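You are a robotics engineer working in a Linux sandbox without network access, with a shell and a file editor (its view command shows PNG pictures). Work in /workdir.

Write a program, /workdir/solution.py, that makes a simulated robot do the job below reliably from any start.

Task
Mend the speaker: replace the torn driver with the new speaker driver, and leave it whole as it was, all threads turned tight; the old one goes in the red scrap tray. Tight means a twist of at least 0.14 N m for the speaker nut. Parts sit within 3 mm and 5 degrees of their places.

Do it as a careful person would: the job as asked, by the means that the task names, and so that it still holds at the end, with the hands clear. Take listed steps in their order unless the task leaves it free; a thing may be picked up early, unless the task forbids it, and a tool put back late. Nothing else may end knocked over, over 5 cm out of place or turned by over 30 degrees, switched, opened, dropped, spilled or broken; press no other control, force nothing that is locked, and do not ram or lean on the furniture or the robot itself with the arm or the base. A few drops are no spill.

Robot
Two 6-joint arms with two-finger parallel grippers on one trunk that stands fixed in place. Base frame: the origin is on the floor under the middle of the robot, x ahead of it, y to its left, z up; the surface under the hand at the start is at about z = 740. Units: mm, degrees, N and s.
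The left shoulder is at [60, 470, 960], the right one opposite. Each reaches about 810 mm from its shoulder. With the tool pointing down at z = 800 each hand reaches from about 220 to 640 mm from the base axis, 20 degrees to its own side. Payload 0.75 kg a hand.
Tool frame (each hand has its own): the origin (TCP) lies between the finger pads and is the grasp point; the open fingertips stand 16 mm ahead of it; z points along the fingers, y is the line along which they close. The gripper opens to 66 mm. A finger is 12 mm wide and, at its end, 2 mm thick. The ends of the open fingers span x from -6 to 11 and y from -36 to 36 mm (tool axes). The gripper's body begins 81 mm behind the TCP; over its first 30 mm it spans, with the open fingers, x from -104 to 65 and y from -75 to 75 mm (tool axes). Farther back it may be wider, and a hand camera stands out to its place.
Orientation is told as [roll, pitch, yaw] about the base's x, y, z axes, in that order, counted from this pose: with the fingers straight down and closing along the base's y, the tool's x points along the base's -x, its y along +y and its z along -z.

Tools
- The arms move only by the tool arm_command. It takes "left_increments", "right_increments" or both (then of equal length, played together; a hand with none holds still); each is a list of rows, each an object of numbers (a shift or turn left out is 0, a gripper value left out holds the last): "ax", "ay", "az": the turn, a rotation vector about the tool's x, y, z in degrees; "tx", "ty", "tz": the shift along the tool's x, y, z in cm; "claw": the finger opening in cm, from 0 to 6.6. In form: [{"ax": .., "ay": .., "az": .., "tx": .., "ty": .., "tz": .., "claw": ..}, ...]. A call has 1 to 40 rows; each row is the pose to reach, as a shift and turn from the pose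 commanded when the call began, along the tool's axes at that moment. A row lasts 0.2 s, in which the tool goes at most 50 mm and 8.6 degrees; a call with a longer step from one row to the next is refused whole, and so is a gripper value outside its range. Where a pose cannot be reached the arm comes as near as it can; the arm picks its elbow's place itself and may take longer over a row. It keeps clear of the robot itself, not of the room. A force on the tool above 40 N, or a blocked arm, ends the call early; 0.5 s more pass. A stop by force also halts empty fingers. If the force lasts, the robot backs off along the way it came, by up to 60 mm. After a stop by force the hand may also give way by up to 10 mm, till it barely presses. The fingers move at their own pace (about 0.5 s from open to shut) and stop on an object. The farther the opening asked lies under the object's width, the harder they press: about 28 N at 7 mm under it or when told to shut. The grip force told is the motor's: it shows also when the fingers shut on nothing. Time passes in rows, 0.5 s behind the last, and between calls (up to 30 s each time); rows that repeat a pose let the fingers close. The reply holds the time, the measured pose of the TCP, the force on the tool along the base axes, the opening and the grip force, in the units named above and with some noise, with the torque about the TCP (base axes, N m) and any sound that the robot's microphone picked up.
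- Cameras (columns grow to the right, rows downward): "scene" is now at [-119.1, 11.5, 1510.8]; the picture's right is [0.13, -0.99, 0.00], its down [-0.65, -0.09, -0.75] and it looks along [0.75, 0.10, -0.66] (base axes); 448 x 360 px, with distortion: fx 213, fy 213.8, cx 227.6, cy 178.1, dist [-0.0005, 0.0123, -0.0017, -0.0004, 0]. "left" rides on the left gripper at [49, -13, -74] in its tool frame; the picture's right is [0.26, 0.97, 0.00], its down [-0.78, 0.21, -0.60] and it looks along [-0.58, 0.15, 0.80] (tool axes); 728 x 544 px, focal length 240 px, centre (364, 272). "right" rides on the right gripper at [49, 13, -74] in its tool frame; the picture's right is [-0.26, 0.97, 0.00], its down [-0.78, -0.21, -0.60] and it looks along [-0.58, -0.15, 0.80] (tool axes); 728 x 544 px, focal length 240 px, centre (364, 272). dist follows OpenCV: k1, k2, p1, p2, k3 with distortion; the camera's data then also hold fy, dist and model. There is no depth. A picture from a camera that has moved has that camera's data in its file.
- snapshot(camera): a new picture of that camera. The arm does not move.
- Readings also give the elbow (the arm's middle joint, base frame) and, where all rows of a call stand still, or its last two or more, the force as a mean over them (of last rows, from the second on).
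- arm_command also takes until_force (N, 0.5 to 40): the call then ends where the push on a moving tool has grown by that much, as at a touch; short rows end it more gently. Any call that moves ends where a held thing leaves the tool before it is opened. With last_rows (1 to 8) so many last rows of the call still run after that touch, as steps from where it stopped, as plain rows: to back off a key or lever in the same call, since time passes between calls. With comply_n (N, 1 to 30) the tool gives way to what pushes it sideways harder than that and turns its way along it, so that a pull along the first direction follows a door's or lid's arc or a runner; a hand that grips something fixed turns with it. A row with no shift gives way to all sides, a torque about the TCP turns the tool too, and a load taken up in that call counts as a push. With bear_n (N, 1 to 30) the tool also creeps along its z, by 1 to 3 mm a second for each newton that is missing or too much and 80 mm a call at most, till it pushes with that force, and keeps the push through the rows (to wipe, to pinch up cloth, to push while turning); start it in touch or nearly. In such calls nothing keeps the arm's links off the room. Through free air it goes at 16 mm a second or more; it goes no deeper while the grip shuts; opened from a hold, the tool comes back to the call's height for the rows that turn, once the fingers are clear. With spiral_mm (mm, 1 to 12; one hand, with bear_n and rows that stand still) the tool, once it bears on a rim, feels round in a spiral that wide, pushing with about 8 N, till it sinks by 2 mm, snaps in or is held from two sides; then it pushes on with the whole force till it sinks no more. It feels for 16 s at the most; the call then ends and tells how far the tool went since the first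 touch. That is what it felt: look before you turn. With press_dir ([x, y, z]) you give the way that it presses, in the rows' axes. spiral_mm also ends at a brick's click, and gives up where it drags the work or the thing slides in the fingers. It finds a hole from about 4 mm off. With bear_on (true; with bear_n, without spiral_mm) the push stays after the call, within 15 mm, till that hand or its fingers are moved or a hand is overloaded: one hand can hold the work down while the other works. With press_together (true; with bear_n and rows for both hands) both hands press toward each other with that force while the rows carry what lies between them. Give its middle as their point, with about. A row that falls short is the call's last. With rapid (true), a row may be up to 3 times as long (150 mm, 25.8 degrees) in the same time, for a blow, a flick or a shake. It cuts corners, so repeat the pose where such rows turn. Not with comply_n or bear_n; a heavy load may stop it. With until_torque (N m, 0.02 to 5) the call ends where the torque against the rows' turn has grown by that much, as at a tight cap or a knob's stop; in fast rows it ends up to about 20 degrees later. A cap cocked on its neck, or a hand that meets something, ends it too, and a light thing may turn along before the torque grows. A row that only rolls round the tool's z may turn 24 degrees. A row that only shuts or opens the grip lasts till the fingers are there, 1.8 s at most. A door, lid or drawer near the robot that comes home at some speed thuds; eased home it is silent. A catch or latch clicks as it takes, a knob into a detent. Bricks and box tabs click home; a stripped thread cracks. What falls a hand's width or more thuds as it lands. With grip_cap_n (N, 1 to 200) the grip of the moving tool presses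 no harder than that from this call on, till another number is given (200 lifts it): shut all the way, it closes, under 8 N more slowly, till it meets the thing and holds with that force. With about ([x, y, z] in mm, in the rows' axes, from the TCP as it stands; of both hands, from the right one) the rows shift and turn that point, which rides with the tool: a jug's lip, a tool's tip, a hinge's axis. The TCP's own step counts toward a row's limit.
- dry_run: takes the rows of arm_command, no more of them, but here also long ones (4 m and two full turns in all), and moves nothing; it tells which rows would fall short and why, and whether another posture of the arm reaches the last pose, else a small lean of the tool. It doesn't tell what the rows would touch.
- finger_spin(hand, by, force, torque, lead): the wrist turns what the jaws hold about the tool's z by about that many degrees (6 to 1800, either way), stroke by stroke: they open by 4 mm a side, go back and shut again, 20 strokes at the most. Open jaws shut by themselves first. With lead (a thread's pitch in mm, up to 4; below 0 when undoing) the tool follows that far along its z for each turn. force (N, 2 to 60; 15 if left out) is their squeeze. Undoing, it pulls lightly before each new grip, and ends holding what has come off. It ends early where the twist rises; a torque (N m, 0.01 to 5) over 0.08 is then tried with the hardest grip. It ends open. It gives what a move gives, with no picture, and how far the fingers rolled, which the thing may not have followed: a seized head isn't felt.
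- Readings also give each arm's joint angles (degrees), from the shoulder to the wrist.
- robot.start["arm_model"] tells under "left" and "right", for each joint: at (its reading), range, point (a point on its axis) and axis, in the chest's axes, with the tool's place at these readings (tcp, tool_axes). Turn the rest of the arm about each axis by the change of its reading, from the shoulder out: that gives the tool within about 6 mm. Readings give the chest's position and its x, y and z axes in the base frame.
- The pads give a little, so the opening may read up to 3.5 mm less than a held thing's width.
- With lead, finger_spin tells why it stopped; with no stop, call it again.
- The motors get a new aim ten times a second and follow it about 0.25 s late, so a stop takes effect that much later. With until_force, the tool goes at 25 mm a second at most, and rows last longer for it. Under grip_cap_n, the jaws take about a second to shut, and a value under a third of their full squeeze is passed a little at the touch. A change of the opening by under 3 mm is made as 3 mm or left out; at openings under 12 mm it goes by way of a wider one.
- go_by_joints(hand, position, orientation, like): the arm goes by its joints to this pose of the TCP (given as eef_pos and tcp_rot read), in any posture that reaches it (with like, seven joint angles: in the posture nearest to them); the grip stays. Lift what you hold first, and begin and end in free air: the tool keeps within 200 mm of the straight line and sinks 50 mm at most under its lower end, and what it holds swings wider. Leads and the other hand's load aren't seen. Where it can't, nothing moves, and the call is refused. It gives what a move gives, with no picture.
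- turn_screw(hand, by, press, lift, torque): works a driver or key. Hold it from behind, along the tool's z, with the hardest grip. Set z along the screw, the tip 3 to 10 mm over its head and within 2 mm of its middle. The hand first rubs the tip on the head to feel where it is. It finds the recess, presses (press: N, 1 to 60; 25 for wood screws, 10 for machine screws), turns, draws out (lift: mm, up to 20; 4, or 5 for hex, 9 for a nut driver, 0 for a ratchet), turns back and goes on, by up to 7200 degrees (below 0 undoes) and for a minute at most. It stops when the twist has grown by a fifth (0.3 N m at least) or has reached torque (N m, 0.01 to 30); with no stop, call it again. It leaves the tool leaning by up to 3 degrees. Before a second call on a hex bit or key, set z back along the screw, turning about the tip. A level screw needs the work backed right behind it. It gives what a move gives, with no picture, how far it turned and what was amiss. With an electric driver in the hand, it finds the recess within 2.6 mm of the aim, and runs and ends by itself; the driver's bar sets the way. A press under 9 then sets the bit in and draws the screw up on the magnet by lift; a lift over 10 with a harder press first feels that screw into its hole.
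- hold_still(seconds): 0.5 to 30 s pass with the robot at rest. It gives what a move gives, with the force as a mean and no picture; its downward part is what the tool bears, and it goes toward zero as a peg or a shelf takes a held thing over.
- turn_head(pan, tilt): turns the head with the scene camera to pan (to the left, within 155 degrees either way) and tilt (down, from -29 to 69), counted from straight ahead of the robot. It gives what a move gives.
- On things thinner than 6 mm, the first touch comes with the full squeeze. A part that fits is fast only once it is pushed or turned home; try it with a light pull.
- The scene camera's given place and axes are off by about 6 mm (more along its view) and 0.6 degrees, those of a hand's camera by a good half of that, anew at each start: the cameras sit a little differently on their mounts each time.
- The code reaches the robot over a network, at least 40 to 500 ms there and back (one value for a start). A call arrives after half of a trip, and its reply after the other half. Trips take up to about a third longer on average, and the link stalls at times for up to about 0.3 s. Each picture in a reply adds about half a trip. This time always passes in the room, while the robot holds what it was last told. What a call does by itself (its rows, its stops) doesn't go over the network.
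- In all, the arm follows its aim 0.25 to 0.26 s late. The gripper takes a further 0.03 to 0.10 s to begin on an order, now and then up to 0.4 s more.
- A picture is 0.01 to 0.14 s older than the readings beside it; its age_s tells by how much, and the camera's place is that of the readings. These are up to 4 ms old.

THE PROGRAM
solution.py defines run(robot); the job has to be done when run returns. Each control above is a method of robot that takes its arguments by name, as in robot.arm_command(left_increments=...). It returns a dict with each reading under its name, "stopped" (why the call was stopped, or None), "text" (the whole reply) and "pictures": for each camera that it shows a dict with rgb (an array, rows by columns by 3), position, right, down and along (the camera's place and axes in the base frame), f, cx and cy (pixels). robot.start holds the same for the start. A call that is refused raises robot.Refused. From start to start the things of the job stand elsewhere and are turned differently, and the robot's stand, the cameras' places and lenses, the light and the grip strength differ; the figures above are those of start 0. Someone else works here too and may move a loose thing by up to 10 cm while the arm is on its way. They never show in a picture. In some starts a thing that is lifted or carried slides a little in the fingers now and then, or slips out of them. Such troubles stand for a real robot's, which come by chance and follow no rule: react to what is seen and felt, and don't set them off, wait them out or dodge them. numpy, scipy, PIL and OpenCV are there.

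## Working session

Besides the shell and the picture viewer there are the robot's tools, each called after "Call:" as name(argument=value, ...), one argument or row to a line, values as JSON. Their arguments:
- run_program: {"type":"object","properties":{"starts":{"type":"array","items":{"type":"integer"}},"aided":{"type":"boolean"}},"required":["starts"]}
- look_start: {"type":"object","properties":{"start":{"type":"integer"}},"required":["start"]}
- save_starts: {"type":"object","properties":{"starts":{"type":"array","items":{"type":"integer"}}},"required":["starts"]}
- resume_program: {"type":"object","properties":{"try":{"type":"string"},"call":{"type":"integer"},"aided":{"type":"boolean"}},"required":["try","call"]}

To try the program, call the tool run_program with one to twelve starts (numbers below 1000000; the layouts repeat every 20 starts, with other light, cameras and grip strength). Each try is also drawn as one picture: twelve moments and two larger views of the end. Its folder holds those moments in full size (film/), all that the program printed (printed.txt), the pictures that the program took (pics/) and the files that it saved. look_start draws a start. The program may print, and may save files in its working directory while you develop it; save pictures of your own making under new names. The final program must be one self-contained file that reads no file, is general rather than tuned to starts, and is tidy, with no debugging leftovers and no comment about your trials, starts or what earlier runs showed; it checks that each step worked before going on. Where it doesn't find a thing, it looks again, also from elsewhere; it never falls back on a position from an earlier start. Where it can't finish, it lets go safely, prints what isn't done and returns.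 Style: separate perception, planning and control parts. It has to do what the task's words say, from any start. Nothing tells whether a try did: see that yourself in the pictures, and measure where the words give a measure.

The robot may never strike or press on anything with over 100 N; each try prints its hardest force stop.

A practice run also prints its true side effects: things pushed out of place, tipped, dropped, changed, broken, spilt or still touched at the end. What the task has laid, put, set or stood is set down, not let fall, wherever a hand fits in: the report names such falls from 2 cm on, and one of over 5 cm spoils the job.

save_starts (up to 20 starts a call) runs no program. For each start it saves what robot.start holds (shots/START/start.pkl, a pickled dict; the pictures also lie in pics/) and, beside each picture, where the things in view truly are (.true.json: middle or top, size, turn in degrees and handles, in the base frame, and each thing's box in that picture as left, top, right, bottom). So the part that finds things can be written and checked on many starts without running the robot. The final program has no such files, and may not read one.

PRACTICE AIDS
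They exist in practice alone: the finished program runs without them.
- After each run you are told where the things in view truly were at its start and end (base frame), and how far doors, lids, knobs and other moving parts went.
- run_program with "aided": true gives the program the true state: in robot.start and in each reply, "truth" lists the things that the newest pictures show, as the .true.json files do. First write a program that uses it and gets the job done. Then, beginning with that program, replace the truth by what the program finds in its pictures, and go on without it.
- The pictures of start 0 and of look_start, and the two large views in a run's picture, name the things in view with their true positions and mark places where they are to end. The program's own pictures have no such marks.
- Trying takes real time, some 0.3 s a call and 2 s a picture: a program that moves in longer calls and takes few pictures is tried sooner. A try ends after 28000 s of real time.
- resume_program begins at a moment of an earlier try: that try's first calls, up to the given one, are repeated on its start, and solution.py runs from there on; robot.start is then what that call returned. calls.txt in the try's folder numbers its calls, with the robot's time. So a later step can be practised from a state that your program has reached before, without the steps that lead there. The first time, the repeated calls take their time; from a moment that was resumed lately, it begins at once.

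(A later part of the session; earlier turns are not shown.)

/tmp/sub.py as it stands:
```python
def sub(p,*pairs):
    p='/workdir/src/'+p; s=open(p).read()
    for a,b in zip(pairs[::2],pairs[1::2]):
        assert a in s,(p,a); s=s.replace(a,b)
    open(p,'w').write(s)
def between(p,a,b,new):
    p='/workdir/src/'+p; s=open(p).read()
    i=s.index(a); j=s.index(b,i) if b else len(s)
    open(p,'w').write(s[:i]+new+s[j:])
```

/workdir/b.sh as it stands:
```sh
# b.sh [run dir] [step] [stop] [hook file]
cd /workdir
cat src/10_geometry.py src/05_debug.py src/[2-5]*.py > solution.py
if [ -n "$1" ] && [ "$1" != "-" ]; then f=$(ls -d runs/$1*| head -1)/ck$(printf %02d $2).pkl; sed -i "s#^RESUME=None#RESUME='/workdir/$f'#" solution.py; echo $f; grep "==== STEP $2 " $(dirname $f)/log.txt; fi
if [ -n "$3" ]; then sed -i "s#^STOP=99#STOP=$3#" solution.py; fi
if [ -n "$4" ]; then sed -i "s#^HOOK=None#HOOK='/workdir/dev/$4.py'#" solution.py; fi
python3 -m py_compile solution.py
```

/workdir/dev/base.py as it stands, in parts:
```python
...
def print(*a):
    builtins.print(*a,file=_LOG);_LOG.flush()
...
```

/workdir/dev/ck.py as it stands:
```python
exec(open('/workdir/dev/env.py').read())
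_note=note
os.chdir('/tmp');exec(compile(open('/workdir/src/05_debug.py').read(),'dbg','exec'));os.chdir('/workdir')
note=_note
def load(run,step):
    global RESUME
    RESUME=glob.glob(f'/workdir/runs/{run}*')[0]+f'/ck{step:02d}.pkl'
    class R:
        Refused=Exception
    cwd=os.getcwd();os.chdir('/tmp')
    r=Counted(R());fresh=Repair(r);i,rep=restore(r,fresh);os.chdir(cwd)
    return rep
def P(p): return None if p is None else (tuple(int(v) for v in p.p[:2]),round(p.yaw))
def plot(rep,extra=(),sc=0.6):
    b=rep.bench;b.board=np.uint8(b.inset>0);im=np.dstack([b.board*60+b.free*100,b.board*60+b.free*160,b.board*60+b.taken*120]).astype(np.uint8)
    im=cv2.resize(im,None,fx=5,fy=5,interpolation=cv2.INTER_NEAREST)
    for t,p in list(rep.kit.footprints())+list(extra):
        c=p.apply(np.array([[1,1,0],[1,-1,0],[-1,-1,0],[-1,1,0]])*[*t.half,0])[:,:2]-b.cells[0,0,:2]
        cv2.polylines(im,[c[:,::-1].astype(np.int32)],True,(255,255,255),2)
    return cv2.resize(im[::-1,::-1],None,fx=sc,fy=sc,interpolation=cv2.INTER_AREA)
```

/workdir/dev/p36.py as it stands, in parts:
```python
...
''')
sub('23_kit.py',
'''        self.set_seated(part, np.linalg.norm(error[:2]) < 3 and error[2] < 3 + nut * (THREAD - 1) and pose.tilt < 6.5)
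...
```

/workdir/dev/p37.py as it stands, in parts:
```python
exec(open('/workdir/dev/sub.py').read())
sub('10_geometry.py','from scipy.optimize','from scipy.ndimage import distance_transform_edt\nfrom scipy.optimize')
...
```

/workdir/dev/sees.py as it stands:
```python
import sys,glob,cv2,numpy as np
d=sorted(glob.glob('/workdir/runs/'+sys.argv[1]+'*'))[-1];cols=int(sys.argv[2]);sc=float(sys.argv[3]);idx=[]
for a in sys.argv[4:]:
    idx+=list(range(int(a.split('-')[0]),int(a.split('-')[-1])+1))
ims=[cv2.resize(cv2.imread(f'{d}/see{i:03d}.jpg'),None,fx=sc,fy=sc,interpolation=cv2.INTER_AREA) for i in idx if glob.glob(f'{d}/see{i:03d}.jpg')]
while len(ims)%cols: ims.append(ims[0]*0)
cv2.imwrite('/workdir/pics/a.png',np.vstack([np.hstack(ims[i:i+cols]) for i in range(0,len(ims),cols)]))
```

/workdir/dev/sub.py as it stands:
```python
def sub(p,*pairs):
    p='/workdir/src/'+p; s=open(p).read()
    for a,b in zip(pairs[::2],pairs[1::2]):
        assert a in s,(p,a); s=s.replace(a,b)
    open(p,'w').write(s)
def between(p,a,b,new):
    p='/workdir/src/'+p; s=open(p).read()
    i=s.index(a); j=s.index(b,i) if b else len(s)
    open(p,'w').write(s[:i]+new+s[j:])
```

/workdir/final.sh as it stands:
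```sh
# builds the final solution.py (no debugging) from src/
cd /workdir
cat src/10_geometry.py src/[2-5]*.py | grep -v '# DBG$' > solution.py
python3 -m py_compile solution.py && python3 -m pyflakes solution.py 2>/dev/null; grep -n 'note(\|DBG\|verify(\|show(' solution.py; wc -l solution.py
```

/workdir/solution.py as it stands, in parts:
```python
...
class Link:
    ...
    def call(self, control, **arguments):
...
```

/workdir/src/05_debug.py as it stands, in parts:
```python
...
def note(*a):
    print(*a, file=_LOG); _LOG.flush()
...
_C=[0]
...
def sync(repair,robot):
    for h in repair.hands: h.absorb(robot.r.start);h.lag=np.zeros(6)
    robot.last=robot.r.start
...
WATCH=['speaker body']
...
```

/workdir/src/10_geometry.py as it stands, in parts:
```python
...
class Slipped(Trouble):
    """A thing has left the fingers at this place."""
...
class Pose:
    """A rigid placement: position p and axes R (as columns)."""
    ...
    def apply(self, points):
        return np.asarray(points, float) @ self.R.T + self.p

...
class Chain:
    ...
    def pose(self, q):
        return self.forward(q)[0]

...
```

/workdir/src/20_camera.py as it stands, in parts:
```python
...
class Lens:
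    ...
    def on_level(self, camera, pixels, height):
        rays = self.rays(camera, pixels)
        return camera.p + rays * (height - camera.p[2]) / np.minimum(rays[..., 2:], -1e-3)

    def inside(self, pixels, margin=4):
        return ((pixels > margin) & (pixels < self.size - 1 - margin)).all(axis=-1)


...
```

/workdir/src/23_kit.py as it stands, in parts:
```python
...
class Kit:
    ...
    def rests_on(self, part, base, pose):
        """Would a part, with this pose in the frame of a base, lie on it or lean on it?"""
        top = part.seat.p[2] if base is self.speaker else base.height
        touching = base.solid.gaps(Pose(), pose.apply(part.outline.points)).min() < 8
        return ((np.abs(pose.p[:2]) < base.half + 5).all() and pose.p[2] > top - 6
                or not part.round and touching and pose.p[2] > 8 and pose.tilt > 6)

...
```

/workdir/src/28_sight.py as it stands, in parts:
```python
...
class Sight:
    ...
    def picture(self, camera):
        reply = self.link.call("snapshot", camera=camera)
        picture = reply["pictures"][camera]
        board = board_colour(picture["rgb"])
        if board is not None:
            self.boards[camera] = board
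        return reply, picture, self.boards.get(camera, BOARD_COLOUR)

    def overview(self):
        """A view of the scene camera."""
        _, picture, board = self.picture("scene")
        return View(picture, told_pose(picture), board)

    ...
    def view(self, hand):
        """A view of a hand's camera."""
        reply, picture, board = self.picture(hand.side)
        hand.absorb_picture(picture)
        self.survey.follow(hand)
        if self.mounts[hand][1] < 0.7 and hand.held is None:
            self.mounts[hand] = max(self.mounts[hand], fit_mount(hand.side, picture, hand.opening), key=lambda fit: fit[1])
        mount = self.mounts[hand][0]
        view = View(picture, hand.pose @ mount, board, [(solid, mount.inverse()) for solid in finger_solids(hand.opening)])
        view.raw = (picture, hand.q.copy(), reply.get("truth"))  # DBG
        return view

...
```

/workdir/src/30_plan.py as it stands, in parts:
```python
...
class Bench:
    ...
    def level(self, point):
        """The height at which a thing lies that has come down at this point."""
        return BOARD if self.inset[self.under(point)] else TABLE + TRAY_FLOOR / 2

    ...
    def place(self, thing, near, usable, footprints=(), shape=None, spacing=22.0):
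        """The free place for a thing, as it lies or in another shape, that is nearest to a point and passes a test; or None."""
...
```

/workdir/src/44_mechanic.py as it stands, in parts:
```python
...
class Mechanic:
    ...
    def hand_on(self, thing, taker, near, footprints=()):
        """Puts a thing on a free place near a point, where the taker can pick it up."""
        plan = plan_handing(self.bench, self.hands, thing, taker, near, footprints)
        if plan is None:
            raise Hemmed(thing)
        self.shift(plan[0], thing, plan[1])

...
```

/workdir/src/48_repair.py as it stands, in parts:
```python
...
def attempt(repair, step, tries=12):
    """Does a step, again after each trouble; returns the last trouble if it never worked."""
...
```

```bash
cd /workdir; sed -n 80,88p runs/042*/log.txt | cut -c1-260; sed -n '/^def restore/,/^def checkpoint/p' src/05_debug.py; sed -n '/^def checkpoint/,$p' src/05_debug.py | head -30; grep -n "^33[0-9]\|^ *33[0-9]" runs/042*/calls.txt | cut -c1-150; head -3 runs/042*/calls.txt | cut -c1-200
```

```text
  l #331 t=909.3 n=23 p=[397.3 290.5 781.3] q6=119 lag=[ 0.  -0.  -0.1  0.1 -0.1  0.1] F=[-0.3  0.2 -1.4] T=[ 0.01 -0.04  0.  ] w=44.8 g=33.0   <body 343.0 98.0 789.0 y-85.0 t0> <clamp 397.0 294.0 768.0 y-90.0 t0> <grille 474.0 88.0 771.0 y-89.0 t0>
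  l #332 t=912.8 n=13 p=[381.6 117.4 858.9] q6=133 lag=[ 0.1  0.7 -0.6  0.3 -0.2  0.2] F=[-3.   3.8  0. ] T=[-0.05  0.   -0.04] w=44.8 g=32.6   <body 343.0 98.0 789.0 y-85.0 t0> <clamp 385.0 121.0 845.0 y-96.0 t1> <grille 474.0 88.0 771.0 y-89.0 t0>
  l #333 t=914.8 n=2 p=[380.7 117.9 858. ] q6=133 lag=[ 0.1  0.7 -0.6  0.4 -0.3  0.1] F=[-1.8  0.2 -0.6] T=[ 0.01 -0.08  0.03] w=66.0 g=0.0   <body 343.0 98.0 789.0 y-85.0 t0> <clamp 386.0 108.0 772.0 y-86.0 t60> <grille 474.0 88.0 771.0 y-89.0 t0>
  l #334 t=915.8 n=2 p=[380.7 117.8 858. ] q6=133 lag=[ 0.1  0.7 -0.6  0.4 -0.3  0.1] F=[-0.8  0.6 -0.3] T=[ 0.   -0.03  0.  ] w=66.0 g=0.1   <body 343.0 98.0 789.0 y-85.0 t0> <clamp 386.0 108.0 772.0 y-86.0 t60> <grille 474.0 88.0 771.0 y-89.0 t0>
TROUBLE the clamp plate slipped out of the fingers 
  l #335 t=916.8 n=2 p=[381.  118.2 858. ] q6=133 lag=[-0.   0.  -0.   0.2  0.   0. ] F=[ 0.8 -1.7 -0.5] T=[-0.08  0.01 -0.03] w=66.0 g=0.1   <body 343.0 98.0 789.0 y-85.0 t0> <clamp 386.0 108.0 772.0 y-86.0 t60> <grille 474.0 88.0 771.0 y-89.0 t0>
  l #336 t=918.0 n=3 p=[379.2 122.6 884.1] q6=133 lag=[ 0.  -0.7 -1.1  0.6  0.3 -0.3] F=[-0.1  0.  -1.9] T=[-0.05  0.01  0.07] w=66.0 g=0.0   <body 343.0 98.0 789.0 y-85.0 t0> <clamp 386.0 108.0 772.0 y-86.0 t60> <grille 474.0 88.0 771.0 y-89.0 t0>
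  l #337 t=919.4 n=4 p=[342.3  62.9 917.2] q6=145 lag=[-0.1  1.  -1.1  0.5  0.8  0.1] F=[-3.9  5.  -0.7] T=[-0.03  0.02 -0.07] w=66.0 g=0.1   <body 343.0 98.0 789.0 y-85.0 t0> <clamp 386.0 108.0 772.0 y-86.0 t60> <grille 474.0 88.0 771.0 y-89.0 t0>
SEE 63 l speaker n=167 share=0.92 shape 0 step [-4.5  0.5  1.9 -0.3 -0.1  5.7] surprise 9
def restore(robot,repair):
    if not RESUME: return 0,repair
    class U(pickle.Unpickler):
        def persistent_load(s,k): return robot if k=='robot' else globals()[k]
    i,c,n,r=U(open(RESUME,'rb')).load();_C[0]=c;_N[0]=n
    for k,v in vars(repair).items(): vars(r).setdefault(k,v)
    for a,b in zip(r.kit.things,repair.kit.things):
        k=a.shapes.index(a.shape) if 'shapes' in vars(a) else 0;o=a.outline
        for key in vars(b.shape): vars(a).pop(key,None)
        for key,v in vars(b).items():
            if key in('shapes','weight') or key not in vars(a): setattr(a,key,v)
        a.shape=a.shapes[k]
        if a is r.kit.speaker: a.shape.outline=o
    if r.bench and not hasattr(r.bench,'taken'): r.bench.taken=cv2.morphologyEx(r.bench.board-r.bench.free,cv2.MORPH_OPEN,np.ones((9,9),np.uint8))
    if r.bench and not hasattr(r.bench,'inset'): r.bench.inset=CELL*distance_transform_edt(np.pad(r.bench.board,1))[1:-1,1:-1]
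    if r.kit.nuts[0] not in r.peaks: r.peaks={n:[] for n in r.kit.nuts}
    for a,b in zip(r.hands,repair.hands):
        for k,v in vars(b).items(): vars(a).setdefault(k,v)
    r.left.partner,r.right.partner=r.right,r.left
    r.left.link=r.right.link=r.sight.link=r.link
    if HOOK: exec(open(HOOK).read(),dict(globals(),repair=r,robot=robot,kit=r.kit))
    return i,r
def sync(repair,robot):
    for h in repair.hands: h.absorb(robot.r.start);h.lag=np.zeros(6)
    robot.last=robot.r.start
def checkpoint(i,first,name,repair):
def checkpoint(i,first,name,repair):
    if i<first or i>STOP: return False
    WATCH[1:]={1:['speaker driver'],2:['speaker grille'],3:['speaker driver'],4:['speaker nut'],5:['speaker nut'],6:['driver clamp'],8:['torn driver'],9:['speaker driver'],10:['driver clamp'],11:['speaker nut','driver clamp'],12:['speaker nut','driver clamp'],13:['speaker nut','driver clamp'],14:['speaker grille'],15:['speaker grille'],16:['speaker grille']}.get(i,[])
    note(f"==== STEP {i} {name} call {calls()} real {time.time()-_T0:.0f} cpu {time.process_time():.0f}")
    with open(f'ck{i:02d}.pkl','wb') as f: _P(f).dump((i,calls(),_N[0],repair))
    return True
TNAME={'speaker':'speaker body','grille':'speaker grille','clamp plate':'driver clamp','nut':'speaker nut','new driver':'speaker driver'}
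def truth_now(rep,part):
    T=rep.link.robot.last.get('truth') or []
    B=[t for t in T if t['name']=='speaker body'];P=[t for t in T if t['name']==TNAME.get(part.name,part.name)]
    if not B or not P: return ''
    b=Pose.level([*B[0]['centre'][:2],BOARD],rep.kit.speaker.pose.yaw+wrap(B[0]['yaw']-rep.kit.speaker.pose.yaw,180))
    P=[(b.local(np.array(t['centre'])-UP*part.height/2)-part.seat.p,t) for t in P]
    d,t=min(P,key=lambda x:np.linalg.norm(x[0]))
    return f"true {d.round(1)} yaw {t['yaw']} tilt {t['tilt']} body {B[0]['centre']} {B[0]['yaw']} {B[0]['tilt']}"

WATCH=['speaker body']
def brief(rep):
    return ' '.join(f"<{t['name'].split()[-1]} {' '.join(str(round(v,1)) for v in t['centre'])} y{t['yaw']} t{t['tilt']}>" for t in rep.get('truth') or [] if t['name'] in WATCH and 'centre' in t)
330:330 903.6 s snapshot
331:331 909.3 s arm_command
332:332 912.8 s arm_command
333:333 914.8 s arm_command
334:334 915.8 s arm_command
335:335 916.8 s arm_command
336:336 918.0 s arm_command
337:337 919.4 s arm_command
338:338 919.5 s snapshot
339:339 935.5 s arm_command
1 2.3 s arm_command
2 7.2 s arm_command
3 7.2 s snapshot
```

```bash
cd /workdir; cat > dev/hedge.py <<'E'
sync(repair,robot);_C[0]=336
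WATCH[1:]=['speaker grille','driver clamp']
repair.survey.place(kit.speaker,Pose.level((340,95,750),95),8.0)
part=kit.plate;h=repair.left
state=[Slipped(part,Pose.level((383,119,845),84))]
def step():
    if state: raise state.pop()
    if not part.seated: repair.hand_on(part,h,kit.speaker.pose.apply([200,-60,0])[:2])
t=attempt(repair,step,6)
note("==== RESULT",t)
E
sh b.sh 039_start143 10 9 hedge
```

```text
runs/039_start143/ck10.pkl
==== STEP 10 fitting the clamp plate call 280 real 860 cpu 44
```

Call:
resume_program(
  try="042_start143",
  call=336,
  aided=true,
)

```text
start 143: the program ran to its end; ended at 1247 s after 87 calls; force stops 1, the hardest at 53 N; side effects: none; picture: runs/044_start143/film.png
truly, at the start (base frame, mm): speaker body middle [476.0, 279.0, 789.0], turned -107.0 degrees; speaker driver middle [308.0, 161.0, 763.0], turned -125.0 degrees; speaker grille middle [476.0, 279.0, 817.0], turned -107.0 degrees; red scrap tray top [390.0, -284.0, 744.0], turned -111.0 degrees; work board middle [463.0, 148.0, 745.0], turned -92.0 degrees; speaker leaflet middle [637.0, 141.0, 883.0], turned -92.0 degrees; scrap tray middle [390.0, -284.0, 750.0], turned -111.0 degrees
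truly, at the end (base frame, mm): speaker body middle [356.0, 296.0, 789.0], turned -90.0 degrees; speaker driver middle [356.0, 323.0, 798.0], turned -90.0 degrees; speaker driver middle [356.0, 269.0, 798.0], turned -3.0 degrees; driver clamp middle [242.0, 376.0, 754.0], turned -90.0 degrees; speaker nut middle [262.0, 222.0, 756.0], turned -104.0 degrees; speaker nut middle [244.0, 35.0, 756.0], turned -106.0 degrees; speaker grille middle [478.0, 317.0, 771.0], turned -91.0 degrees; torn driver middle [392.0, -283.0, 757.0], turned -141.0 degrees; red scrap tray top [391.0, -283.0, 744.0], turned -111.0 degrees; work board middle [464.0, 148.0, 745.0], turned -92.0 degrees; scrap tray middle [391.0, -283.0, 750.0], turned -111.0 degrees; speaker leaflet middle [637.0, 141.0, 883.0], turned -92.0 degrees
The speaker is mended and the torn driver lies in the scrap tray.
```

```bash
cd /workdir; cut -c1-270 runs/044*/log.txt | head -90
```

```text
TROUBLE the clamp plate slipped out of the fingers 
  l #337 t=919.6 n=4 p=[339.7  62.8 925.6] q6=151 lag=[-0.2  1.5 -0.3  0.4  0.3  0.2] F=[-3.6  5.2  0.2] T=[-0.08  0.02 -0.07] w=66.0 g=0.1   <body 343.0 98.0 789.0 y-85.0 t0> <clamp 386.0 108.0 772.0 y-86.0 t60> <grille 474.0 88.0 771.0 y-89.0 t0>
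SEE 51 l speaker n=144 share=0.95 shape 0 step [-0.3  0.6 -1.5  0.1 -0.  -0.7] surprise 1
    at [339.8  95.  750. ] 94.3 off [ 1.1 -0.1  0.6 -0.5 -1.  -1.1] err [-3.2 -3. ] -0.7
SEE 52 l clamp plate n=139 share=0.63 part on speaker [  7.4 -38.3 -44.3  62.3  -0.1  -0. ]
  l #339 t=939.2 n=3 p=[340.  112.1 959.6] q6=148 lag=[-0.4  0.   0.9  0.2  0.2  0. ] F=[ 4.6 -4.7  0.7] T=[-0.04 -0.1   0.02] w=66.0 g=0.0   <body 343.0 98.0 789.0 y-85.0 t0> <clamp 386.0 108.0 772.0 y-86.0 t60> <grille 474.0 88.0 771.0 y-89.0 t0>
SEE 53 l speaker n=150 share=0.97 shape 0 step [-0.2  1.1 -0.8  0.2 -0.1 -0.1] surprise 2
    at [339.9  94.8 750. ] 94.2 off [ 1.1 -0.1  0.4 -0.5 -1.  -1.1] err [-3.1 -3.2] -0.8
SEE 54 l clamp plate n=149 share=0.64 part on speaker [  6.6 -38.  -43.1  62.5   0.1  -0.1]
  l #341 t=955.6 n=6 p=[235.1  64.1 906.6] q6=163 lag=[ 0.3  1.5  0.5  0.6 -0.1  0.6] F=[ 0.9 -0.5  1.3] T=[ 0.01  0.01 -0.04] w=66.0 g=0.1   <body 343.0 98.0 789.0 y-85.0 t0> <clamp 386.0 108.0 772.0 y-86.0 t60> <grille 474.0 88.0 771.0 y-89.0 t0>
SEE 55 l speaker n=95 share=0.91 shape 0 step [ 0.2  0.8 -0.7 -0.1 -0.1 -0. ] surprise 1
    at [340.6  94.6 750. ] 94.1 off [ 1.   0.1  0.1 -0.5 -0.9 -1.3] err [-2.4 -3.4] -0.9
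SEE 56 l clamp plate n=70 share=0.76 part on speaker [-1.  -0.1 -8.8 -3.2  2.3 -1.5]
  l #343 t=974.5 n=10 p=[451.8  82.9 903.8] q6=140 lag=[-0.2  0.7  0.6 -0.3 -0.4 -0.1] F=[-6.6  6.1 -1.9] T=[-0.05 -0.1   0.03] w=66.0 g=0.2   <body 343.0 98.0 789.0 y-85.0 t0> <clamp 386.0 108.0 772.0 y-86.0 t60> <grille 474.0 88.0 771.0 y-89.0 t0>
SEE 57 l speaker n=121 share=0.63 shape 0 step [ 2.6 -3.4  2.6 -1.2  0.2 -0. ] surprise 10
    at [341.4  94.8 750. ] 93.9 off [ 1.   0.2  0.1 -0.6 -0.6 -1.3] err [-1.6 -3.2] -1.1
SEE 58 l clamp plate n=146 share=0.73 part on speaker [  6.4 -36.  -42.4  52.4  -0.2   0.3]
  l #345 t=994.9 n=40 p=[428.6 101.1 877.8] q6=-88 lag=[-0.4  0.8  0.5 -0.3 -0.3 -0.4] F=[-9.   6.6 -0.2] T=[-0.01 -0.08  0.06] w=50.0 g=0.2   <body 343.0 98.0 789.0 y-85.0 t0> <clamp 386.0 108.0 772.0 y-86.0 t60> <grille 474.0 88.0 771.0 y-89.0 t0>
  l #346 t=998.1 n=13 p=[425.3 103.7 846.3] q6=-136 lag=[-0.4  0.4  1.7 -0.7 -0.9 -0.2] F=[ 0.  -0.7  2.1] T=[0.02 0.08 0.04] w=50.0 g=0.0   <body 343.0 98.0 789.0 y-85.0 t0> <clamp 386.0 108.0 772.0 y-86.0 t60> <grille 474.0 88.0 771.0 y-89.0 t0>
SEE 59 l speaker n=99 share=0.86 shape 0 step [-1.5  2.7 -1.9  0.6 -0.3 -0.2] surprise 5
    at [340.5  95.4 750. ] 93.9 off [ 1.   0.   0.2 -0.3 -0.8 -1.4] err [-2.5 -2.6] -1.1
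SEE 60 l clamp plate n=150 share=0.87 part on speaker [  6.3 -38.2 -42.   57.8  -0.4  -0.1]
  l #348 t=1005.7 n=27 p=[400.3 103.5 798. ] q6=-137 lag=[-0.2 -0.2  0.2 -0.3 -0.1 -0.3] F=[-0.4  0.3 -0.6] T=[-0.09 -0.05  0.04] w=50.0 g=0.2   <body 343.0 98.0 789.0 y-85.0 t0> <clamp 386.0 108.0 772.0 y-86.0 t60> <grille 474.0 88.0 771.0 y-89.0 t0>
    settle [ 1.7  2.1 -0.1  0.1 -0.2 -0. ]
  l #349 t=1010.1 n=19 p=[401.1 105.8 796.2] q6=-138 lag=[-0.  -0.2 -0.1 -0.  -0.  -0.1] F=[ 6.1 -3.9 -0.7] T=[0.12 0.06 0.01] w=50.0 g=0.1   <body 343.0 98.0 789.0 y-85.0 t0> <clamp 386.0 108.0 772.0 y-86.0 t60> <grille 474.0 88.0 771.0 y-89.0 t0>
    settle [ 1.  -0.2  1.7 -0.2 -0.2 -0. ]
  l #350 t=1014.3 n=18 p=[390.1 104.4 783.4] q6=-139 lag=[-0.   0.1  0.1 -0.  -0.1  0.1] F=[ 5.  -3.4 -0.8] T=[0.03 0.06 0.02] w=50.0 g=0.0   <body 343.0 98.0 789.0 y-85.0 t0> <clamp 386.0 108.0 772.0 y-86.0 t60> <grille 474.0 88.0 771.0 y-89.0 t0>
  l #351 t=1015.5 n=2 p=[390.  104.3 783.6] q6=-139 lag=[-0.   0.   0.2 -0.1 -0.2  0.1] F=[-0.1  0.1  0.7] T=[-0.07 -0.08  0.05] w=25.6 g=33.4   <body 343.0 98.0 789.0 y-85.0 t0> <clamp 386.0 108.0 772.0 y-85.0 t60> <grille 474.0 88.0 771.0 y-89.0 t0>
  l #352 t=1017.7 n=8 p=[410.5 107.4 779.7] q6=-129 lag=[ 0.3 -0.6 -0.1 -0.2 -0.4  0.5] F=[ 4.7 -4.9 -2.8] T=[ 0.03  0.07 -0.06] w=25.2 g=32.8   <body 343.0 98.0 789.0 y-85.0 t0> <clamp 416.0 112.0 766.0 y-86.0 t23> <grille 474.0 88.0 771.0 y-89.0 t0>
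  l #353 t=1019.3 n=2 p=[410.2 107.1 779.7] q6=-129 lag=[ 0.3 -0.6 -0.1 -0.4 -0.3  0.5] F=[-1.2  1.8  0.6] T=[-0.02 -0.03  0.02] w=50.0 g=0.1   <body 343.0 98.0 789.0 y-85.0 t0> <clamp 414.0 112.0 754.0 y-87.0 t0> <grille 474.0 88.0 771.0 y-89.0 t0>
  l #354 t=1021.1 n=6 p=[410.1 108.2 823.6] q6=-129 lag=[ 0.3 -0.6 -0.6 -0.1  0.   0.4] F=[-0.2 -0.6 -4.1] T=[-0.07 -0.02 -0.06] w=50.0 g=0.1   <body 343.0 98.0 789.0 y-85.0 t0> <clamp 414.0 112.0 754.0 y-87.0 t0> <grille 474.0 88.0 771.0 y-89.0 t0>
  l #355 t=1026.9 n=25 p=[405.8 114.8 914.9] q6=1 lag=[ 0.  -0.1 -1.1 -0.1  0.1  0.4] F=[ 1.5 -0.6 -3.1] T=[-0.04  0.01 -0.03] w=66.0 g=0.0   <body 343.0 98.0 789.0 y-85.0 t0> <clamp 414.0 112.0 754.0 y-87.0 t0> <grille 474.0 88.0 771.0 y-89.0 t0>
SEE 61 l clamp plate n=216 share=0.90 shape 0 step [-3.4  2.7 -0.7  0.4  0.1 -1. ] surprise 1
    LIES 0
    at [409.2 107.8 750. ] 93.1 off [ 1.   0.   0.1 -0.3 -0.9 -1.4] err [-4.8 -4.2] 0.1
TROUBLE the clamp plate is out of reach 
  l #357 t=1029.9 n=7 p=[341.3 119.3 918.9] q6=-33 lag=[ 0.2 -0.4  0.9  0.1 -0.2 -0.5] F=[ 4.  -5.3 -0.2] T=[0.04 0.04 0.08] w=66.0 g=0.0   <body 343.0 98.0 789.0 y-85.0 t0> <clamp 414.0 112.0 754.0 y-87.0 t0> <grille 474.0 88.0 771.0 y-89.0 t0>
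SEE 62 l speaker n=170 share=0.89 shape 0 step [-3.1  3.4  3.8  1.3  0.7  0.1] surprise 15
    at [340.5  94.5 750. ] 94.0 off [ 1.   0.1  0.1 -0.3 -1.3 -1.4] err [-2.5 -3.5] -1.0
  l #359 t=1031.7 n=3 p=[338.6  93.7 864. ] q6=-31 lag=[ 0.1  1.4 -1.2  0.6  0.3  0. ] F=[-2.2  3.6  0.2] T=[ 0.05  0.01 -0.05] w=66.0 g=0.0   <body 343.0 98.0 789.0 y-85.0 t0> <clamp 414.0 112.0 754.0 y-87.0 t0> <grille 474.0 88.0 771.0 y-89.0 t0>
SEE 63 l speaker n=141 share=0.93 shape 0 step [ 0.1 -1.  -0.3  0.   0.3 -0. ] surprise 3
    at [340.8  93.8 750. ] 94.0 off [ 1.   0.   0.2 -0.3 -1.4 -1.3] err [-2.2 -4.2] -1.0
  l #361 t=1036.6 n=19 p=[344.2  87.8 867.1] q6=-31 lag=[ 0.1  0.2  0.6  0.1  0.2 -0. ] F=[ 3.3 -1.8 -2.1] T=[-0.08  0.   -0.01] w=66.0 g=0.1   <body 343.0 98.0 789.0 y-85.0 t0> <clamp 414.0 112.0 754.0 y-87.0 t0> <grille 474.0 88.0 771.0 y-89.0 t0>
    settle [-3.2  3.  -4.1  0.7  0.7 -0. ]
  l #362 t=1041.0 n=19 p=[340.7  90.7 863.4] q6=-31 lag=[-0.1  0.1 -0.2  0.1  0.2 -0.2] F=[ 2.3 -3.  -0.7] T=[ 0.06  0.02 -0.02] w=66.0 g=0.1   <body 343.0 98.0 789.0 y-85.0 t0> <clamp 414.0 112.0 754.0 y-87.0 t0> <grille 474.0 88.0 771.0 y-89.0 t0>
    settle [ 0.3  0.2 -0.4  0.1  0.2 -0. ]
  l #363 t=1046.9 n=26 p=[340.8  90.9 821.7] q6=-31 lag=[-0.   0.1  0.1  0.1 -0.4  0.2] F=[ 2.  -2.8 -1.6] T=[-0.01  0.04 -0.03] w=66.0 g=0.0   <body 343.0 98.0 789.0 y-85.0 t0> <clamp 414.0 112.0 754.0 y-87.0 t0> <grille 474.0 88.0 771.0 y-89.0 t0>
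    settle [ 0.2 -0.1 -1.7 -0.1 -0.   0.3]
  l #364 t=1048.5 n=5 p=[342.1  89.6 801.1] q6=-31 lag=[-0.2  1.   0.2 -0.1  0.1  0.2] F=[-0.6 -1.3  1.5] T=[ 0.03  0.08 -0.02] w=66.0 g=0.2   <body 343.0 98.0 789.0 y-85.0 t0> <clamp 414.0 112.0 754.0 y-87.0 t0> <grille 474.0 88.0 771.0 y-89.0 t0>
    ASTRIDE [ 1.1 -1.3  2.1 -0.6 -0.1  0.5] [ 1.4 -1.   2.1]
  l #365 t=1052.9 n=19 p=[341.6  90.4 799.4] q6=-31 lag=[ 0.   0.1 -0.   0.1  0.2 -0.1] F=[ 0.4  0.1 -1. ] T=[ 0.05  0.01 -0.02] w=66.0 g=0.1   <body 343.0 98.0 789.0 y-85.0 t0> <clamp 414.0 112.0 754.0 y-87.0 t0> <grille 474.0 88.0 771.0 y-89.0 t0>
    settle [-0.6  0.5 -0.4  0.2  0.2 -0.1]
  l #366 t=1054.0 n=2 p=[341.1  90.3 799.6] q6=-31 lag=[-0.  -0.   0.1 -0.  -0.2 -0.1] F=[-2.9  2.2 -0.3] T=[-0.22 -0.09 -0.02] w=55.6 g=32.9   <body 343.0 98.0 789.0 y-85.0 t0> <clamp 414.0 112.0 754.0 y-87.0 t0> <grille 474.0 88.0 771.0 y-89.0 t0>
SEE 64 l speaker n=156 share=0.72 held [-0.7 -0.1  0.1  0.3 -0.2  0.2]
  l #368 t=1060.0 n=23 p=[342.7  88.6 817.9] q6=-31 lag=[ 0.  -0.6 -0.4  0.  -0.  -0.3] F=[ 1.8 -3.3 -6.6] T=[0.03 0.03 0.  ] w=55.6 g=32.7   <body 345.0 96.0 808.0 y-85.0 t0> <clamp 414.0 112.0 754.0 y-87.0 t0> <grille 474.0 88.0 771.0 y-89.0 t0>
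  l #369 t=1063.2 n=13 p=[357.1 289.4 819.2] q6=-57 lag=[-0.1  0.7  0.1 -1.1 -0.6  0.9] F=[ 0.8 -0.7 -2.9] T=[0.02 0.03 0.  ] w=55.6 g=33.0   <body 356.0 297.0 809.0 y-89.0 t1> <clamp 414.0 112.0 754.0 y-87.0 t0> <grille 474.0 88.0 771.0 y-89.0 t0>
SEE 65 l speaker n=156 share=0.74 held [ 0.1  0.1 -0.1 -0.1  0.1  0.1]
  l #371 t=1066.5 n=8 p=[357.1 289.6 800.5] q6=-57 lag=[ 0.3  0.8 -0.2 -0.6  0.1  0.7] F=[ 1.1 -0.6  0.6] T=[0.3  0.2  0.08] w=55.6 g=32.7   <body 356.0 297.0 790.0 y-89.0 t1> <clamp 414.0 112.0 754.0 y-87.0 t0> <grille 474.0 88.0 771.0 y-89.0 t0>
  l #372 t=1067.7 n=3 p=[356.7 289.1 799.5] q6=-57 lag=[ 0.2  1.6  0.3 -0.4  0.2  0.8] F=[ 0.4  0.5 11.7] T=[0.31 0.33 0.04] w=55.6 g=32.8   <body 356.0 296.0 790.0 y-90.0 t1> <clamp 414.0 112.0 754.0 y-87.0 t0> <grille 474.0 88.0 771.0 y-89.0 t0>
  l #373 t=1069.2 n=2 p=[356.3 289.3 799.6] q6=-58 lag=[ 0.   0.  -0.  -0.1 -0.1  0.4] F=[-0.3 -0.6 -0.4] T=[-0.06 -0.03  0.04] w=65.6 g=0.1   <body 356.0 296.0 789.0 y-90.0 t0> <clamp 414.0 112.0 754.0 y-87.0 t0> <grille 474.0 88.0 771.0 y-89.0 t0>
  l #374 t=1071.5 n=9 p=[354.5 289.9 868.7] q6=-58 lag=[ 0.1 -0.3 -0.8 -0.3  0.5  0.8] F=[ 0.3 -0.3 -3.7] T=[-0.03 -0.01  0.  ] w=65.6 g=0.0   <body 356.0 296.0 789.0 y-90.0 t0> <clamp 414.0 112.0 754.0 y-87.0 t0> <grille 474.0 88.0 771.0 y-89.0 t0>
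  l #375 t=1072.8 n=3 p=[352.7 291.  918.7] q6=-58 lag=[ 0.1 -0.2 -0.9 -0.2  0.6  0.5] F=[ 0.6  0.4 -2.9] T=[ 0.   -0.06  0.01] w=65.6 g=0.1   <body 356.0 296.0 789.0 y-90.0 t0> <clamp 414.0 112.0 754.0 y-87.0 t0> <grille 474.0 88.0 771.0 y-89.0 t0>
SEE 66 l speaker n=148 share=0.95 shape 0 step [-1.   2.   1.9  0.8  0.4 -0. ] surprise 5
    at [357.7 291.6 750. ] 90.0 off [ 1.  -0.   0.3 -0.2 -1.7 -1.3] err [ 1.7 -4.4] -0.0
  l #377 t=1081.5 n=37 p=[460.8  60.9 918.4] q6=137 lag=[ 0.1  0.6 -0.2  0.1 -0.2  0.5] F=[-7.9  8.1 -1.8] T=[-0.02 -0.07 -0.05] w=65.6 g=0.0   <body 356.0 296.0 789.0 y-90.0 t0> <clamp 414.0 112.0 754.0 y-87.0 t0> <grille 474.0 88.0 771.0 y-89.0 t0>
SEE 67 l grille n=92 share=0.88 shape 0 step [ 1.2 -2.2 -1.  -0.4 -0.1  0.2] surprise 1
    at [472.6  79.5 750. ] 90.4 off [ 1.  -0.1  0.3 -0.3 -1.5 -1.3] err [-1.4 -8.5] -0.6
SEE 68 l clamp plate n=139 share=1.00 part on grille [24.7 59.9 -1.7 -0.4  0.3  2.4]
  l #379 t=1095.5 n=3 p=[473.2  99.7 948.7] q6=133 lag=[-0.3 -1.7  1.7  0.3 -1.  -0.2] F=[ 8.8 -7.3  1.7] T=[0.05 0.02 0.06] w=65.6 g=0.1   <body 356.0 296.0 789.0 y-90.0 t0> <clamp 414.0 112.0 754.0 y-87.0 t0> <grille 474.0 88.0 771.0 y-89.0 t0>
SEE 69 l grille n=46 share=0.85 shape 0 step [-0.5 -0.4  0.6  0.3  0.   0.3] surprise 6
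    at [473.   78.7 750. ] 90.7 off [ 1.  -0.   0.3 -0.4 -1.6 -1.3] err [-1.  -9.3] -0.3
SEE 70 l clamp plate n=152 share=1.00 part on grille [25.8 59.4 -2.8 -0.8 -0.3  2. ]
  l #381 t=1114.6 n=6 p=[360.9  57.9 894.3] q6=145 lag=[ 0.  -1.6  0.6  0.3 -0.1  0.6] F=[ 5.  -6.9 -0.6] T=[ 0.04  0.   -0.07] w=65.6 g=0.0   <body 356.0 296.0 789.0 y-90.0 t0> <clamp 414.0 112.0 754.0 y-87.0 t0> <grille 474.0 88.0 771.0 y-89.0 t0>
SEE 71 l grille n=33 share=0.88 shape 0 step [ 0.4  1.9 -0.2 -0.1  0.1  0.2] surprise 3
    at [473.8  79.1 750. ] 90.4 off [ 1.   0.1  0.1 -0.5 -1.7 -1.6] err [-0.2 -8.9] -0.6
SEE 72 l clamp plate n=114 share=1.00 part on grille [24.6 59.7 -2.4  0.9  0.4  2.3]
  l #383 t=1132.2 n=8 p=[512.7 114.8 890.4] q6=130 lag=[-0.4  0.5 -1.6  0.3  0.4 -0.1] F=[-8.   6.5 -1.1] T=[-0.02  0.    0.04] w=65.6 g=0.0   <body 356.0 296.0 789.0 y-90.0 t0> <clamp 414.0 112.0 754.0 y-87.0 t0> <grille 474.0 88.0 771.0 y-89.0 t0>
SEE 73 l grille n=66 share=0.89 shape 0 step [ -8.6   8.6 -18.1   0.2   2.5  -0.4] surprise 135
    at [466.2  96.6 750. ] 90.2 off [ 1.  -1.5 -0.9 -1.4  0.7 -1.6] err [-7.8  8.6] -0.8
SEE 74 l clamp plate n=138 share=0.80 part on grille [12.7 50.  17.3 -1.8 -0.4  2.2]
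  l #385 t=1154.5 n=24 p=[408.  109.4 913.9] q6=2 lag=[ 0.2 -0.6 -0.1  0.6  0.6 -0.4] F=[ 5.4 -5.1 -0.4] T=[0.07 0.04 0.03] w=65.6 g=0.1   <body 356.0 296.0 789.0 y-90.0 t0> <clamp 414.0 112.0 754.0 y-87.0 t0> <grille 474.0 88.0 771.0 y-89.0 t0>
SEE 75 l clamp plate n=181 share=0.87 shape 0 step [ 3.9  4.2 17.7  0.3 -1.  -0.9] surprise 39
    LIES 0
    at [408.7 107.2 750. ] 92.6 off [ 1.  -0.3  0.3 -0.3 -1.  -1.6] err [-5.3 -4.8] -0.4
TROUBLE the clamp plate is out of reach 
  l #387 t=1158.2 n=10 p=[467.8 122.7 865. ] q6=-48 lag=[-0.2  0.8 -0.7 -0.1  0.7  0.1] F=[-1.3  1.1  0.3] T=[0.05 0.06 0.05] w=65.6 g=0.0   <body 356.0 296.0 789.0 y-90.0 t0> <clamp 414.0 112.0 754.0 y-87.0 t0> <grille 474.0 88.0 771.0 y-89.0 t0>
SEE 76 l grille n=54 share=1.00 shape 0 step [  2.3 -11.8   2.    0.2   0.    0.1] surprise 5
    at [473.7  89.4 750. ] 90.6 off [ 0.3 -0.5  1.  -0.3 -1.4 -1.9] err [-0.3  1.4] -0.4
  l #389 t=1160.0 n=3 p=[471.   85.3 812.5] q6=-45 lag=[ 0.   0.4 -0.4  0.1  0.3  0.4] F=[-5.7  5.   0.3] T=[-0.04 -0.04 -0.05] w=65.6 g=0.1   <body 356.0 296.0 789.0 y-90.0 t0> <clamp 414.0 112.0 754.0 y-87.0 t0> <grille 474.0 88.0 771.0 y-89.0 t0>
SEE 77 l grille n=58 share=1.00 shape 0 step [ 0.9  0.2  1.5  0.1  0.2 -0.1] surprise 1
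```

```bash
cd /workdir; python3 - <<'E'
exec(open('/workdir/dev/sub.py').read())
sub('23_kit.py','pose.p[2] > top - 6\n','pose.p[2] > top - (6 if part.round else 4)\n')
E
grep -h "clamp plate.*part\|grille.*part " runs/03[6-9]*/log.txt | sed 's/.*part.*\[//' | awk '{print $3}' | sort -n | awk '{a[NR]=$1} END{print a[1],a[2],a[3],a[4],a[5],a[6],a[int(NR/2)],a[NR-3],a[NR]}'; sh final.sh; sed -n 1,60p solution.py; python3 -m pyflakes solution.py; awk 'length>130' solution.py | wc -l; awk 'length>120' solution.py | wc -l
```

```text
-4.3 -4. -0.8 -0.7 -0.6 -0.5 0.4 1. 1.3
2622 solution.py
"""Mend the speaker: open it, swap the torn driver for the new one and close it again.

Units are mm, degrees, N and s; places are in the robot's base frame.
"""
import re
from itertools import product

import cv2
import numpy as np
from scipy.ndimage import distance_transform_edt
from scipy.optimize import least_squares
from scipy.spatial import ConvexHull
from scipy.spatial.transform import Rotation

# =============================================================================
# Geometry
# =============================================================================

UP = np.array([0.0, 0.0, 1.0])
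TOOL_DOWN = np.diag([-1.0, 1.0, -1.0])


class Trouble(Exception):
    """A step did not work."""


class Slipped(Trouble):
    """A thing has left the fingers at this place."""

    def __init__(self, thing, place):
        super().__init__(f"the {thing.name} slipped out of the fingers")
        self.thing, self.place = thing, place


class Strayed(Trouble):
    """A thing does not show where it was thought to be."""

    def __init__(self, thing):
        super().__init__(f"the {thing.name} was not where it had been")
        self.thing = thing


class Hemmed(Trouble):
    """No hand can take a thing from where it is to where it belongs."""

    def __init__(self, thing):
        super().__init__(f"the {thing.name} is out of reach")
        self.thing = thing


def unit(v):
    v = np.asarray(v, float)
    return v / np.maximum(np.linalg.norm(v, axis=-1, keepdims=True), 1e-12)


def turn(vector):
    """Rotation matrix of a rotation vector in degrees."""
    return cv2.Rodrigues(np.radians(np.asarray(vector, float)))[0]


10
29
python3.13: No module named pyflakes
```

```bash
cd /workdir; cat > dev/lint.py <<'E'
import ast,builtins,re,symtable,collections
src=open('/workdir/solution.py').read();tree=ast.parse(src)
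top=symtable.symtable(src,'s','exec')
defined={s.get_name() for s in top.get_symbols() if s.is_assigned() or s.is_imported() or s.is_namespace()}
def walk(t):
    for s in t.get_symbols():
        if s.is_referenced() and (s.is_global() or t is top) and s.get_name() not in defined and not hasattr(builtins,s.get_name()): print('undefined',s.get_name(),t.get_name())
        if t.get_type()=='function' and s.is_local() and not s.is_referenced() and s.get_name() not in('_','self') and not any(s.get_name() in [x.get_name() for x in c.get_symbols()] for c in t.get_children()): print('unused local',s.get_name(),t.get_name())
    for c in t.get_children(): walk(c)
walk(top)
loads=collections.Counter([n.id for n in ast.walk(tree) if isinstance(n,ast.Name) and isinstance(n.ctx,ast.Load)]+[n.attr for n in ast.walk(tree) if isinstance(n,ast.Attribute) and isinstance(n.ctx,ast.Load)])
for d in sorted(defined):
    if not loads[d] and d!='run': print('unused global',d)
for n in ast.walk(tree):
    if isinstance(n,ast.FunctionDef) and not loads[n.name] and not n.name.startswith('__') and n.name!='run': print('unused def',n.name)
    if isinstance(n,ast.Attribute) and isinstance(n.ctx,ast.Store) and not loads[n.attr]: print('unused attr',n.attr)
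E
python3 dev/lint.py; sed -i 's#&& python3 -m pyflakes solution.py 2>/dev/null#\&\& python3 dev/lint.py#' final.sh; sh final.sh
```

```text
unused local half_y box
unused local bottom box
unused local top box
unused local radius drum
unused local bottom drum
unused local top drum
unused local .0 genexpr
unused local opening finger_solids
unused local .0 genexpr
unused local .0 genexpr
unused local .0 genexpr
unused local layer prism
unused local section prism
unused local out prism
unused local but standing
unused local but loose
unused local .0 genexpr
unused local point bases
unused local .0 genexpr
unused local .0 genexpr
unused local .0 genexpr
unused local .0 genexpr
unused local .0 genexpr
unused local normals refine
unused local pixels refine
unused local screens find
unused local outline sweep
unused local .0 genexpr
unused local reply view
unused local view scan
unused local thing scan
unused local spread scan
unused local radius scan
unused local screens scan
unused local outline lodged
unused local .0 genexpr
unused local costs place
unused local .0 genexpr
unused local .0 genexpr
unused local .0 genexpr
unused local pose lambda
unused local place berth
unused local .0 genexpr
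unused local kit work_footprints
unused local work work_footprints
unused local height gateway
unused local way skyline
unused local points neighbour
unused local .0 genexpr
unused local .0 genexpr
unused local .0 genexpr
unused local .0 genexpr
unused local place genexpr
unused local .0 genexpr
unused local .0 genexpr
unused local .0 genexpr
unused local hand lookouts
unused local thing lookouts
unused local yaw lookouts
unused local end glide
unused local change bear
unused local centre arc
unused local .0 genexpr
unused local .0 genexpr
unused local .0 genexpr
unused local .0 genexpr
unused local .0 genexpr
unused local .0 genexpr
unused def on_level
unused local half_y box
unused local bottom box
unused local top box
unused local radius drum
unused local bottom drum
unused local top drum
unused local .0 genexpr
unused local opening finger_solids
unused local .0 genexpr
unused local .0 genexpr
unused local .0 genexpr
unused local layer prism
unused local section prism
unused local out prism
unused local but standing
unused local but loose
unused local .0 genexpr
unused local point bases
unused local .0 genexpr
unused local .0 genexpr
unused local .0 genexpr
unused local .0 genexpr
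unused local .0 genexpr
unused local normals refine
unused local pixels refine
unused local screens find
unused local outline sweep
unused local .0 genexpr
unused local reply view
unused local view scan
unused local thing scan
unused local spread scan
unused local radius scan
unused local screens scan
unused local outline lodged
unused local .0 genexpr
unused local costs place
unused local .0 genexpr
unused local .0 genexpr
unused local .0 genexpr
unused local pose lambda
unused local place berth
unused local .0 genexpr
unused local kit work_footprints
unused local work work_footprints
unused local height gateway
unused local way skyline
unused local points neighbour
unused local .0 genexpr
unused local .0 genexpr
unused local .0 genexpr
unused local .0 genexpr
unused local place genexpr
unused local .0 genexpr
unused local .0 genexpr
unused local .0 genexpr
unused local hand lookouts
unused local thing lookouts
unused local yaw lookouts
unused local end glide
unused local change bear
unused local centre arc
unused local .0 genexpr
unused local .0 genexpr
unused local .0 genexpr
unused local .0 genexpr
unused local .0 genexpr
unused local .0 genexpr
unused def on_level
2622 solution.py
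```

```bash
cd /workdir; grep -n "on_level" src/*.py dev/ck.py dev/sees.py; grep -n "def on_level" -B1 -A7 src/*.py; grep -n "\.raw\|self.last\|s.last" src/*.py; python3 - <<'E'
s=open('/workdir/dev/lint.py').read()
a=s.index("        if t.get_type()=='function'");b=s.index("    for c in t.get_children(): walk")
s=s[:a]+s[b:]+'''
for f in ast.walk(tree):
    if isinstance(f,ast.FunctionDef):
        L={n.id for n in ast.walk(f) if isinstance(n,ast.Name) and isinstance(n.ctx,ast.Load)}
        S={n.id for n in ast.walk(f) if isinstance(n,ast.Name) and isinstance(n.ctx,ast.Store)}|{a.arg for a in f.args.args}
        for n in S-L-{'_','self'}: print('unused local',n,f.name)
'''
open('/workdir/dev/lint.py','w').write(s)
E
python3 dev/lint.py; awk 'length>125 {print FILENAME": "FNR": "length}' solution.py
```

```text
src/20_camera.py:56:    def on_level(self, camera, pixels, height):
src/20_camera.py-55-
src/20_camera.py:56:    def on_level(self, camera, pixels, height):
src/20_camera.py-57-        rays = self.rays(camera, pixels)
src/20_camera.py-58-        return camera.p + rays * (height - camera.p[2]) / np.minimum(rays[..., 2:], -1e-3)
src/20_camera.py-59-
src/20_camera.py-60-    def inside(self, pixels, margin=4):
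src/20_camera.py-61-        return ((pixels > margin) & (pixels < self.size - 1 - margin)).all(axis=-1)
src/20_camera.py-62-
src/20_camera.py-63-
src/05_debug.py:15:    im=view.raw[0]['rgb'][:,:,::-1].copy()
src/05_debug.py:23:    T=[t for t in view.raw[2] or [] if t['name']==name and 'centre' in t]
src/05_debug.py:40:            rep=f(**a);_C[0]+=1;s.last=rep;return rep
src/28_sight.py:53:        view.raw = (picture, hand.q.copy(), reply.get("truth"))  # DBG
src/28_sight.py:117:        """A part's pose in the frame of a base, near its last place or anywhere on it; None if it does not show there."""
src/40_control.py:249:        """Read joint angles with the tool upright, its pads round a point and its last joint at this angle."""
src/44_mechanic.py:52:        """Looks for a thing round its last place, from several sides; tells whether it was found."""
unused def on_level
unused local reply view
solution.py: 546: 137
solution.py: 622: 128
solution.py: 625: 136
solution.py: 1138: 128
solution.py: 1170: 128
solution.py: 1175: 134
solution.py: 1220: 131
solution.py: 1376: 139
solution.py: 1387: 127
solution.py: 1402: 133
solution.py: 1434: 133
solution.py: 1918: 131
solution.py: 2016: 135
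solution.py: 2622: 132
```

```bash
cd /workdir; python3 - <<'E'
exec(open('/workdir/dev/sub.py').read())
between('20_camera.py','    def on_level(','    def inside(','')
sub('28_sight.py','''        reply = self.link.call("snapshot", camera=camera)
        picture = reply["pictures"][camera]
''','''        """A new picture, and the board's colour as that camera shows it."""
        picture = self.link.call("snapshot", camera=camera)["pictures"][camera]
''','return reply, picture, self.boards','return picture, self.boards','_, picture, board = self.picture("scene")','picture, board = self.picture("scene")',
'reply, picture, board = self.picture(hand.side)','picture, board = self.picture(hand.side)','reply.get("truth"))','self.link.robot.last.get("truth"))')
E
sh final.sh; awk 'length>120 {print FNR": "$0}' solution.py
```

```text
2618 solution.py
476: CONE = edge("hole", BRIGHT, DRIVER_HEIGHT - 0.8, 16.2, depth=2) + edge("face", BRIGHT, DRIVER_HEIGHT - 1.9, 5.1, depth=4)
534:     return [upright, toppled(prism(BRASS, 0.4, NUT_HEIGHT - 0.4, 11.0), (0, -90, 0), NUT_HEIGHT / 2, 7.0, 65.0, upright)]
542:     return [upright, Shape(GRILLE, size, 25.0, 90.0, end), toppled(body, (90, 0, 0), GRILLE_HEIGHT / 2, 38.0, 90.0, end, veer=90.0), end]
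618:             levels = [base.height] if base is self.grille else [NUT_SEAT, STUD_TOP] if part in self.nuts else [DECK, PLATE_SEAT]
621:         leanings = [(0, slope, 0) for slope in range(-39, 40, 13)] + [(roll, 0, 0) for roll in (-70, -45, 45, 70) if part is self.plate]
828:         slopes = np.array([((view.project(points + 0.01 * way) - pixels) * normals).sum(axis=1) for way in ways]).T * 100
1027:             self.mounts[hand] = max(self.mounts[hand], fit_mount(hand.side, picture, hand.opening), key=lambda fit: fit[1])
1029:         view = View(picture, hand.pose @ mount, board, [(solid, mount.inverse()) for solid in finger_solids(hand.opening)])
1040:         found = [(find(view, shape.outline, pose, spread + np.diag(np.square([8, 8, 0, 0, 0, shape.play])), screens), shape)
1088:         """A part's pose in the frame of a base, near its last place or anywhere on it; None if it does not show there."""
1092:         guesses = [(base.pose @ part.seat.raised(part.proud), [2.5, 2.5, 6, 3, 3, 2])] if base is self.kit.speaker else []
1100:                     key=lambda one: one.merit * all(np.linalg.norm((one.pose.p - like.p)[:2]) > 20 for _, like in likes))
1102:         return pose if self.kit.rests_on(part, base, pose) and match.merit > FAIR + (0.05 if part.round else 0.12) else None
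1134:         board = cv2.fillConvexPoly(np.zeros(x.shape, np.uint8), cv2.convexHull(np.argwhere(green)[:, ::-1].astype(np.int32)), 1)
1166:         """The free place for a thing, as it lies or in another shape, that is nearest to a point and passes a test; or None."""
1171:             snug, roomy, apart = (np.ones(2 * np.ceil((half + extra) / CELL).astype(int) + 1, np.uint8) for extra in (3, 14, spacing))
1206:     """The poses by which a carried part leaves or nears the speaker's flank, so that it is over the speaker only briefly."""
1216:     return [min(gates, key=lambda gate: np.linalg.norm(gate.p - outer.p) + 5 * np.linalg.norm(hand.within_reach(gate).p - gate.p))]
1369:     landing = Pose(-np.r_[(points.min(axis=0) + points.max(axis=0))[:2] / 2, points[:, 2].min()], turn([0, thing.swing, 0]))
1372:             place = bench.place(thing, thing.pose.p[:2], lambda pose: can_lean(bench, hand, thing, pose @ landing, grip), shape=thing.then)
1383:     return bool(bench.place(kit.plate, pose.p[:2], lambda place: can_take(kit, hand, kit.plate, place, 13.0), [(thing, pose)]))
1398:             taken = any(swing_grips(bench, taker, thing, pose, margin)) if thing.swing else can_take(kit, taker, thing, pose, margin)
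1430:     """For a plate on edge: a hand, its grip between the two big holes, and the upright pose to which it draws the plate; or None."""
1434:     for (grip, spin), hand in product(sorted(grips, key=lambda one: abs((place @ one[0]).tilt - place.tilt / 2))[:4], hands):
1453: MOMENT = 4300.0                                                  # the most that an arm lifts, in N mm about its shoulder
1770:         self.travel(hand, viewpoint(hand, thing.pose.p + UP * thing.height / 2, rise, spin), None if hand.held else OPEN)
1914:         hand.reach(hand.pose @ Pose((0, 0, -45)) if thing.fallen else hand.pose.raised(thing.height - thing.tip_z + 14), pace=10.0)
2012:                 place = self.bench.place(hand.held, hand.pose.p[:2], lambda pose: can_put(self.kit, hand, hand.held, pose), footprints)
2618:     print("Not done: " + "; ".join(undone) + "." if undone else "The speaker is mended and the torn driver lies in the scrap tray.")
```

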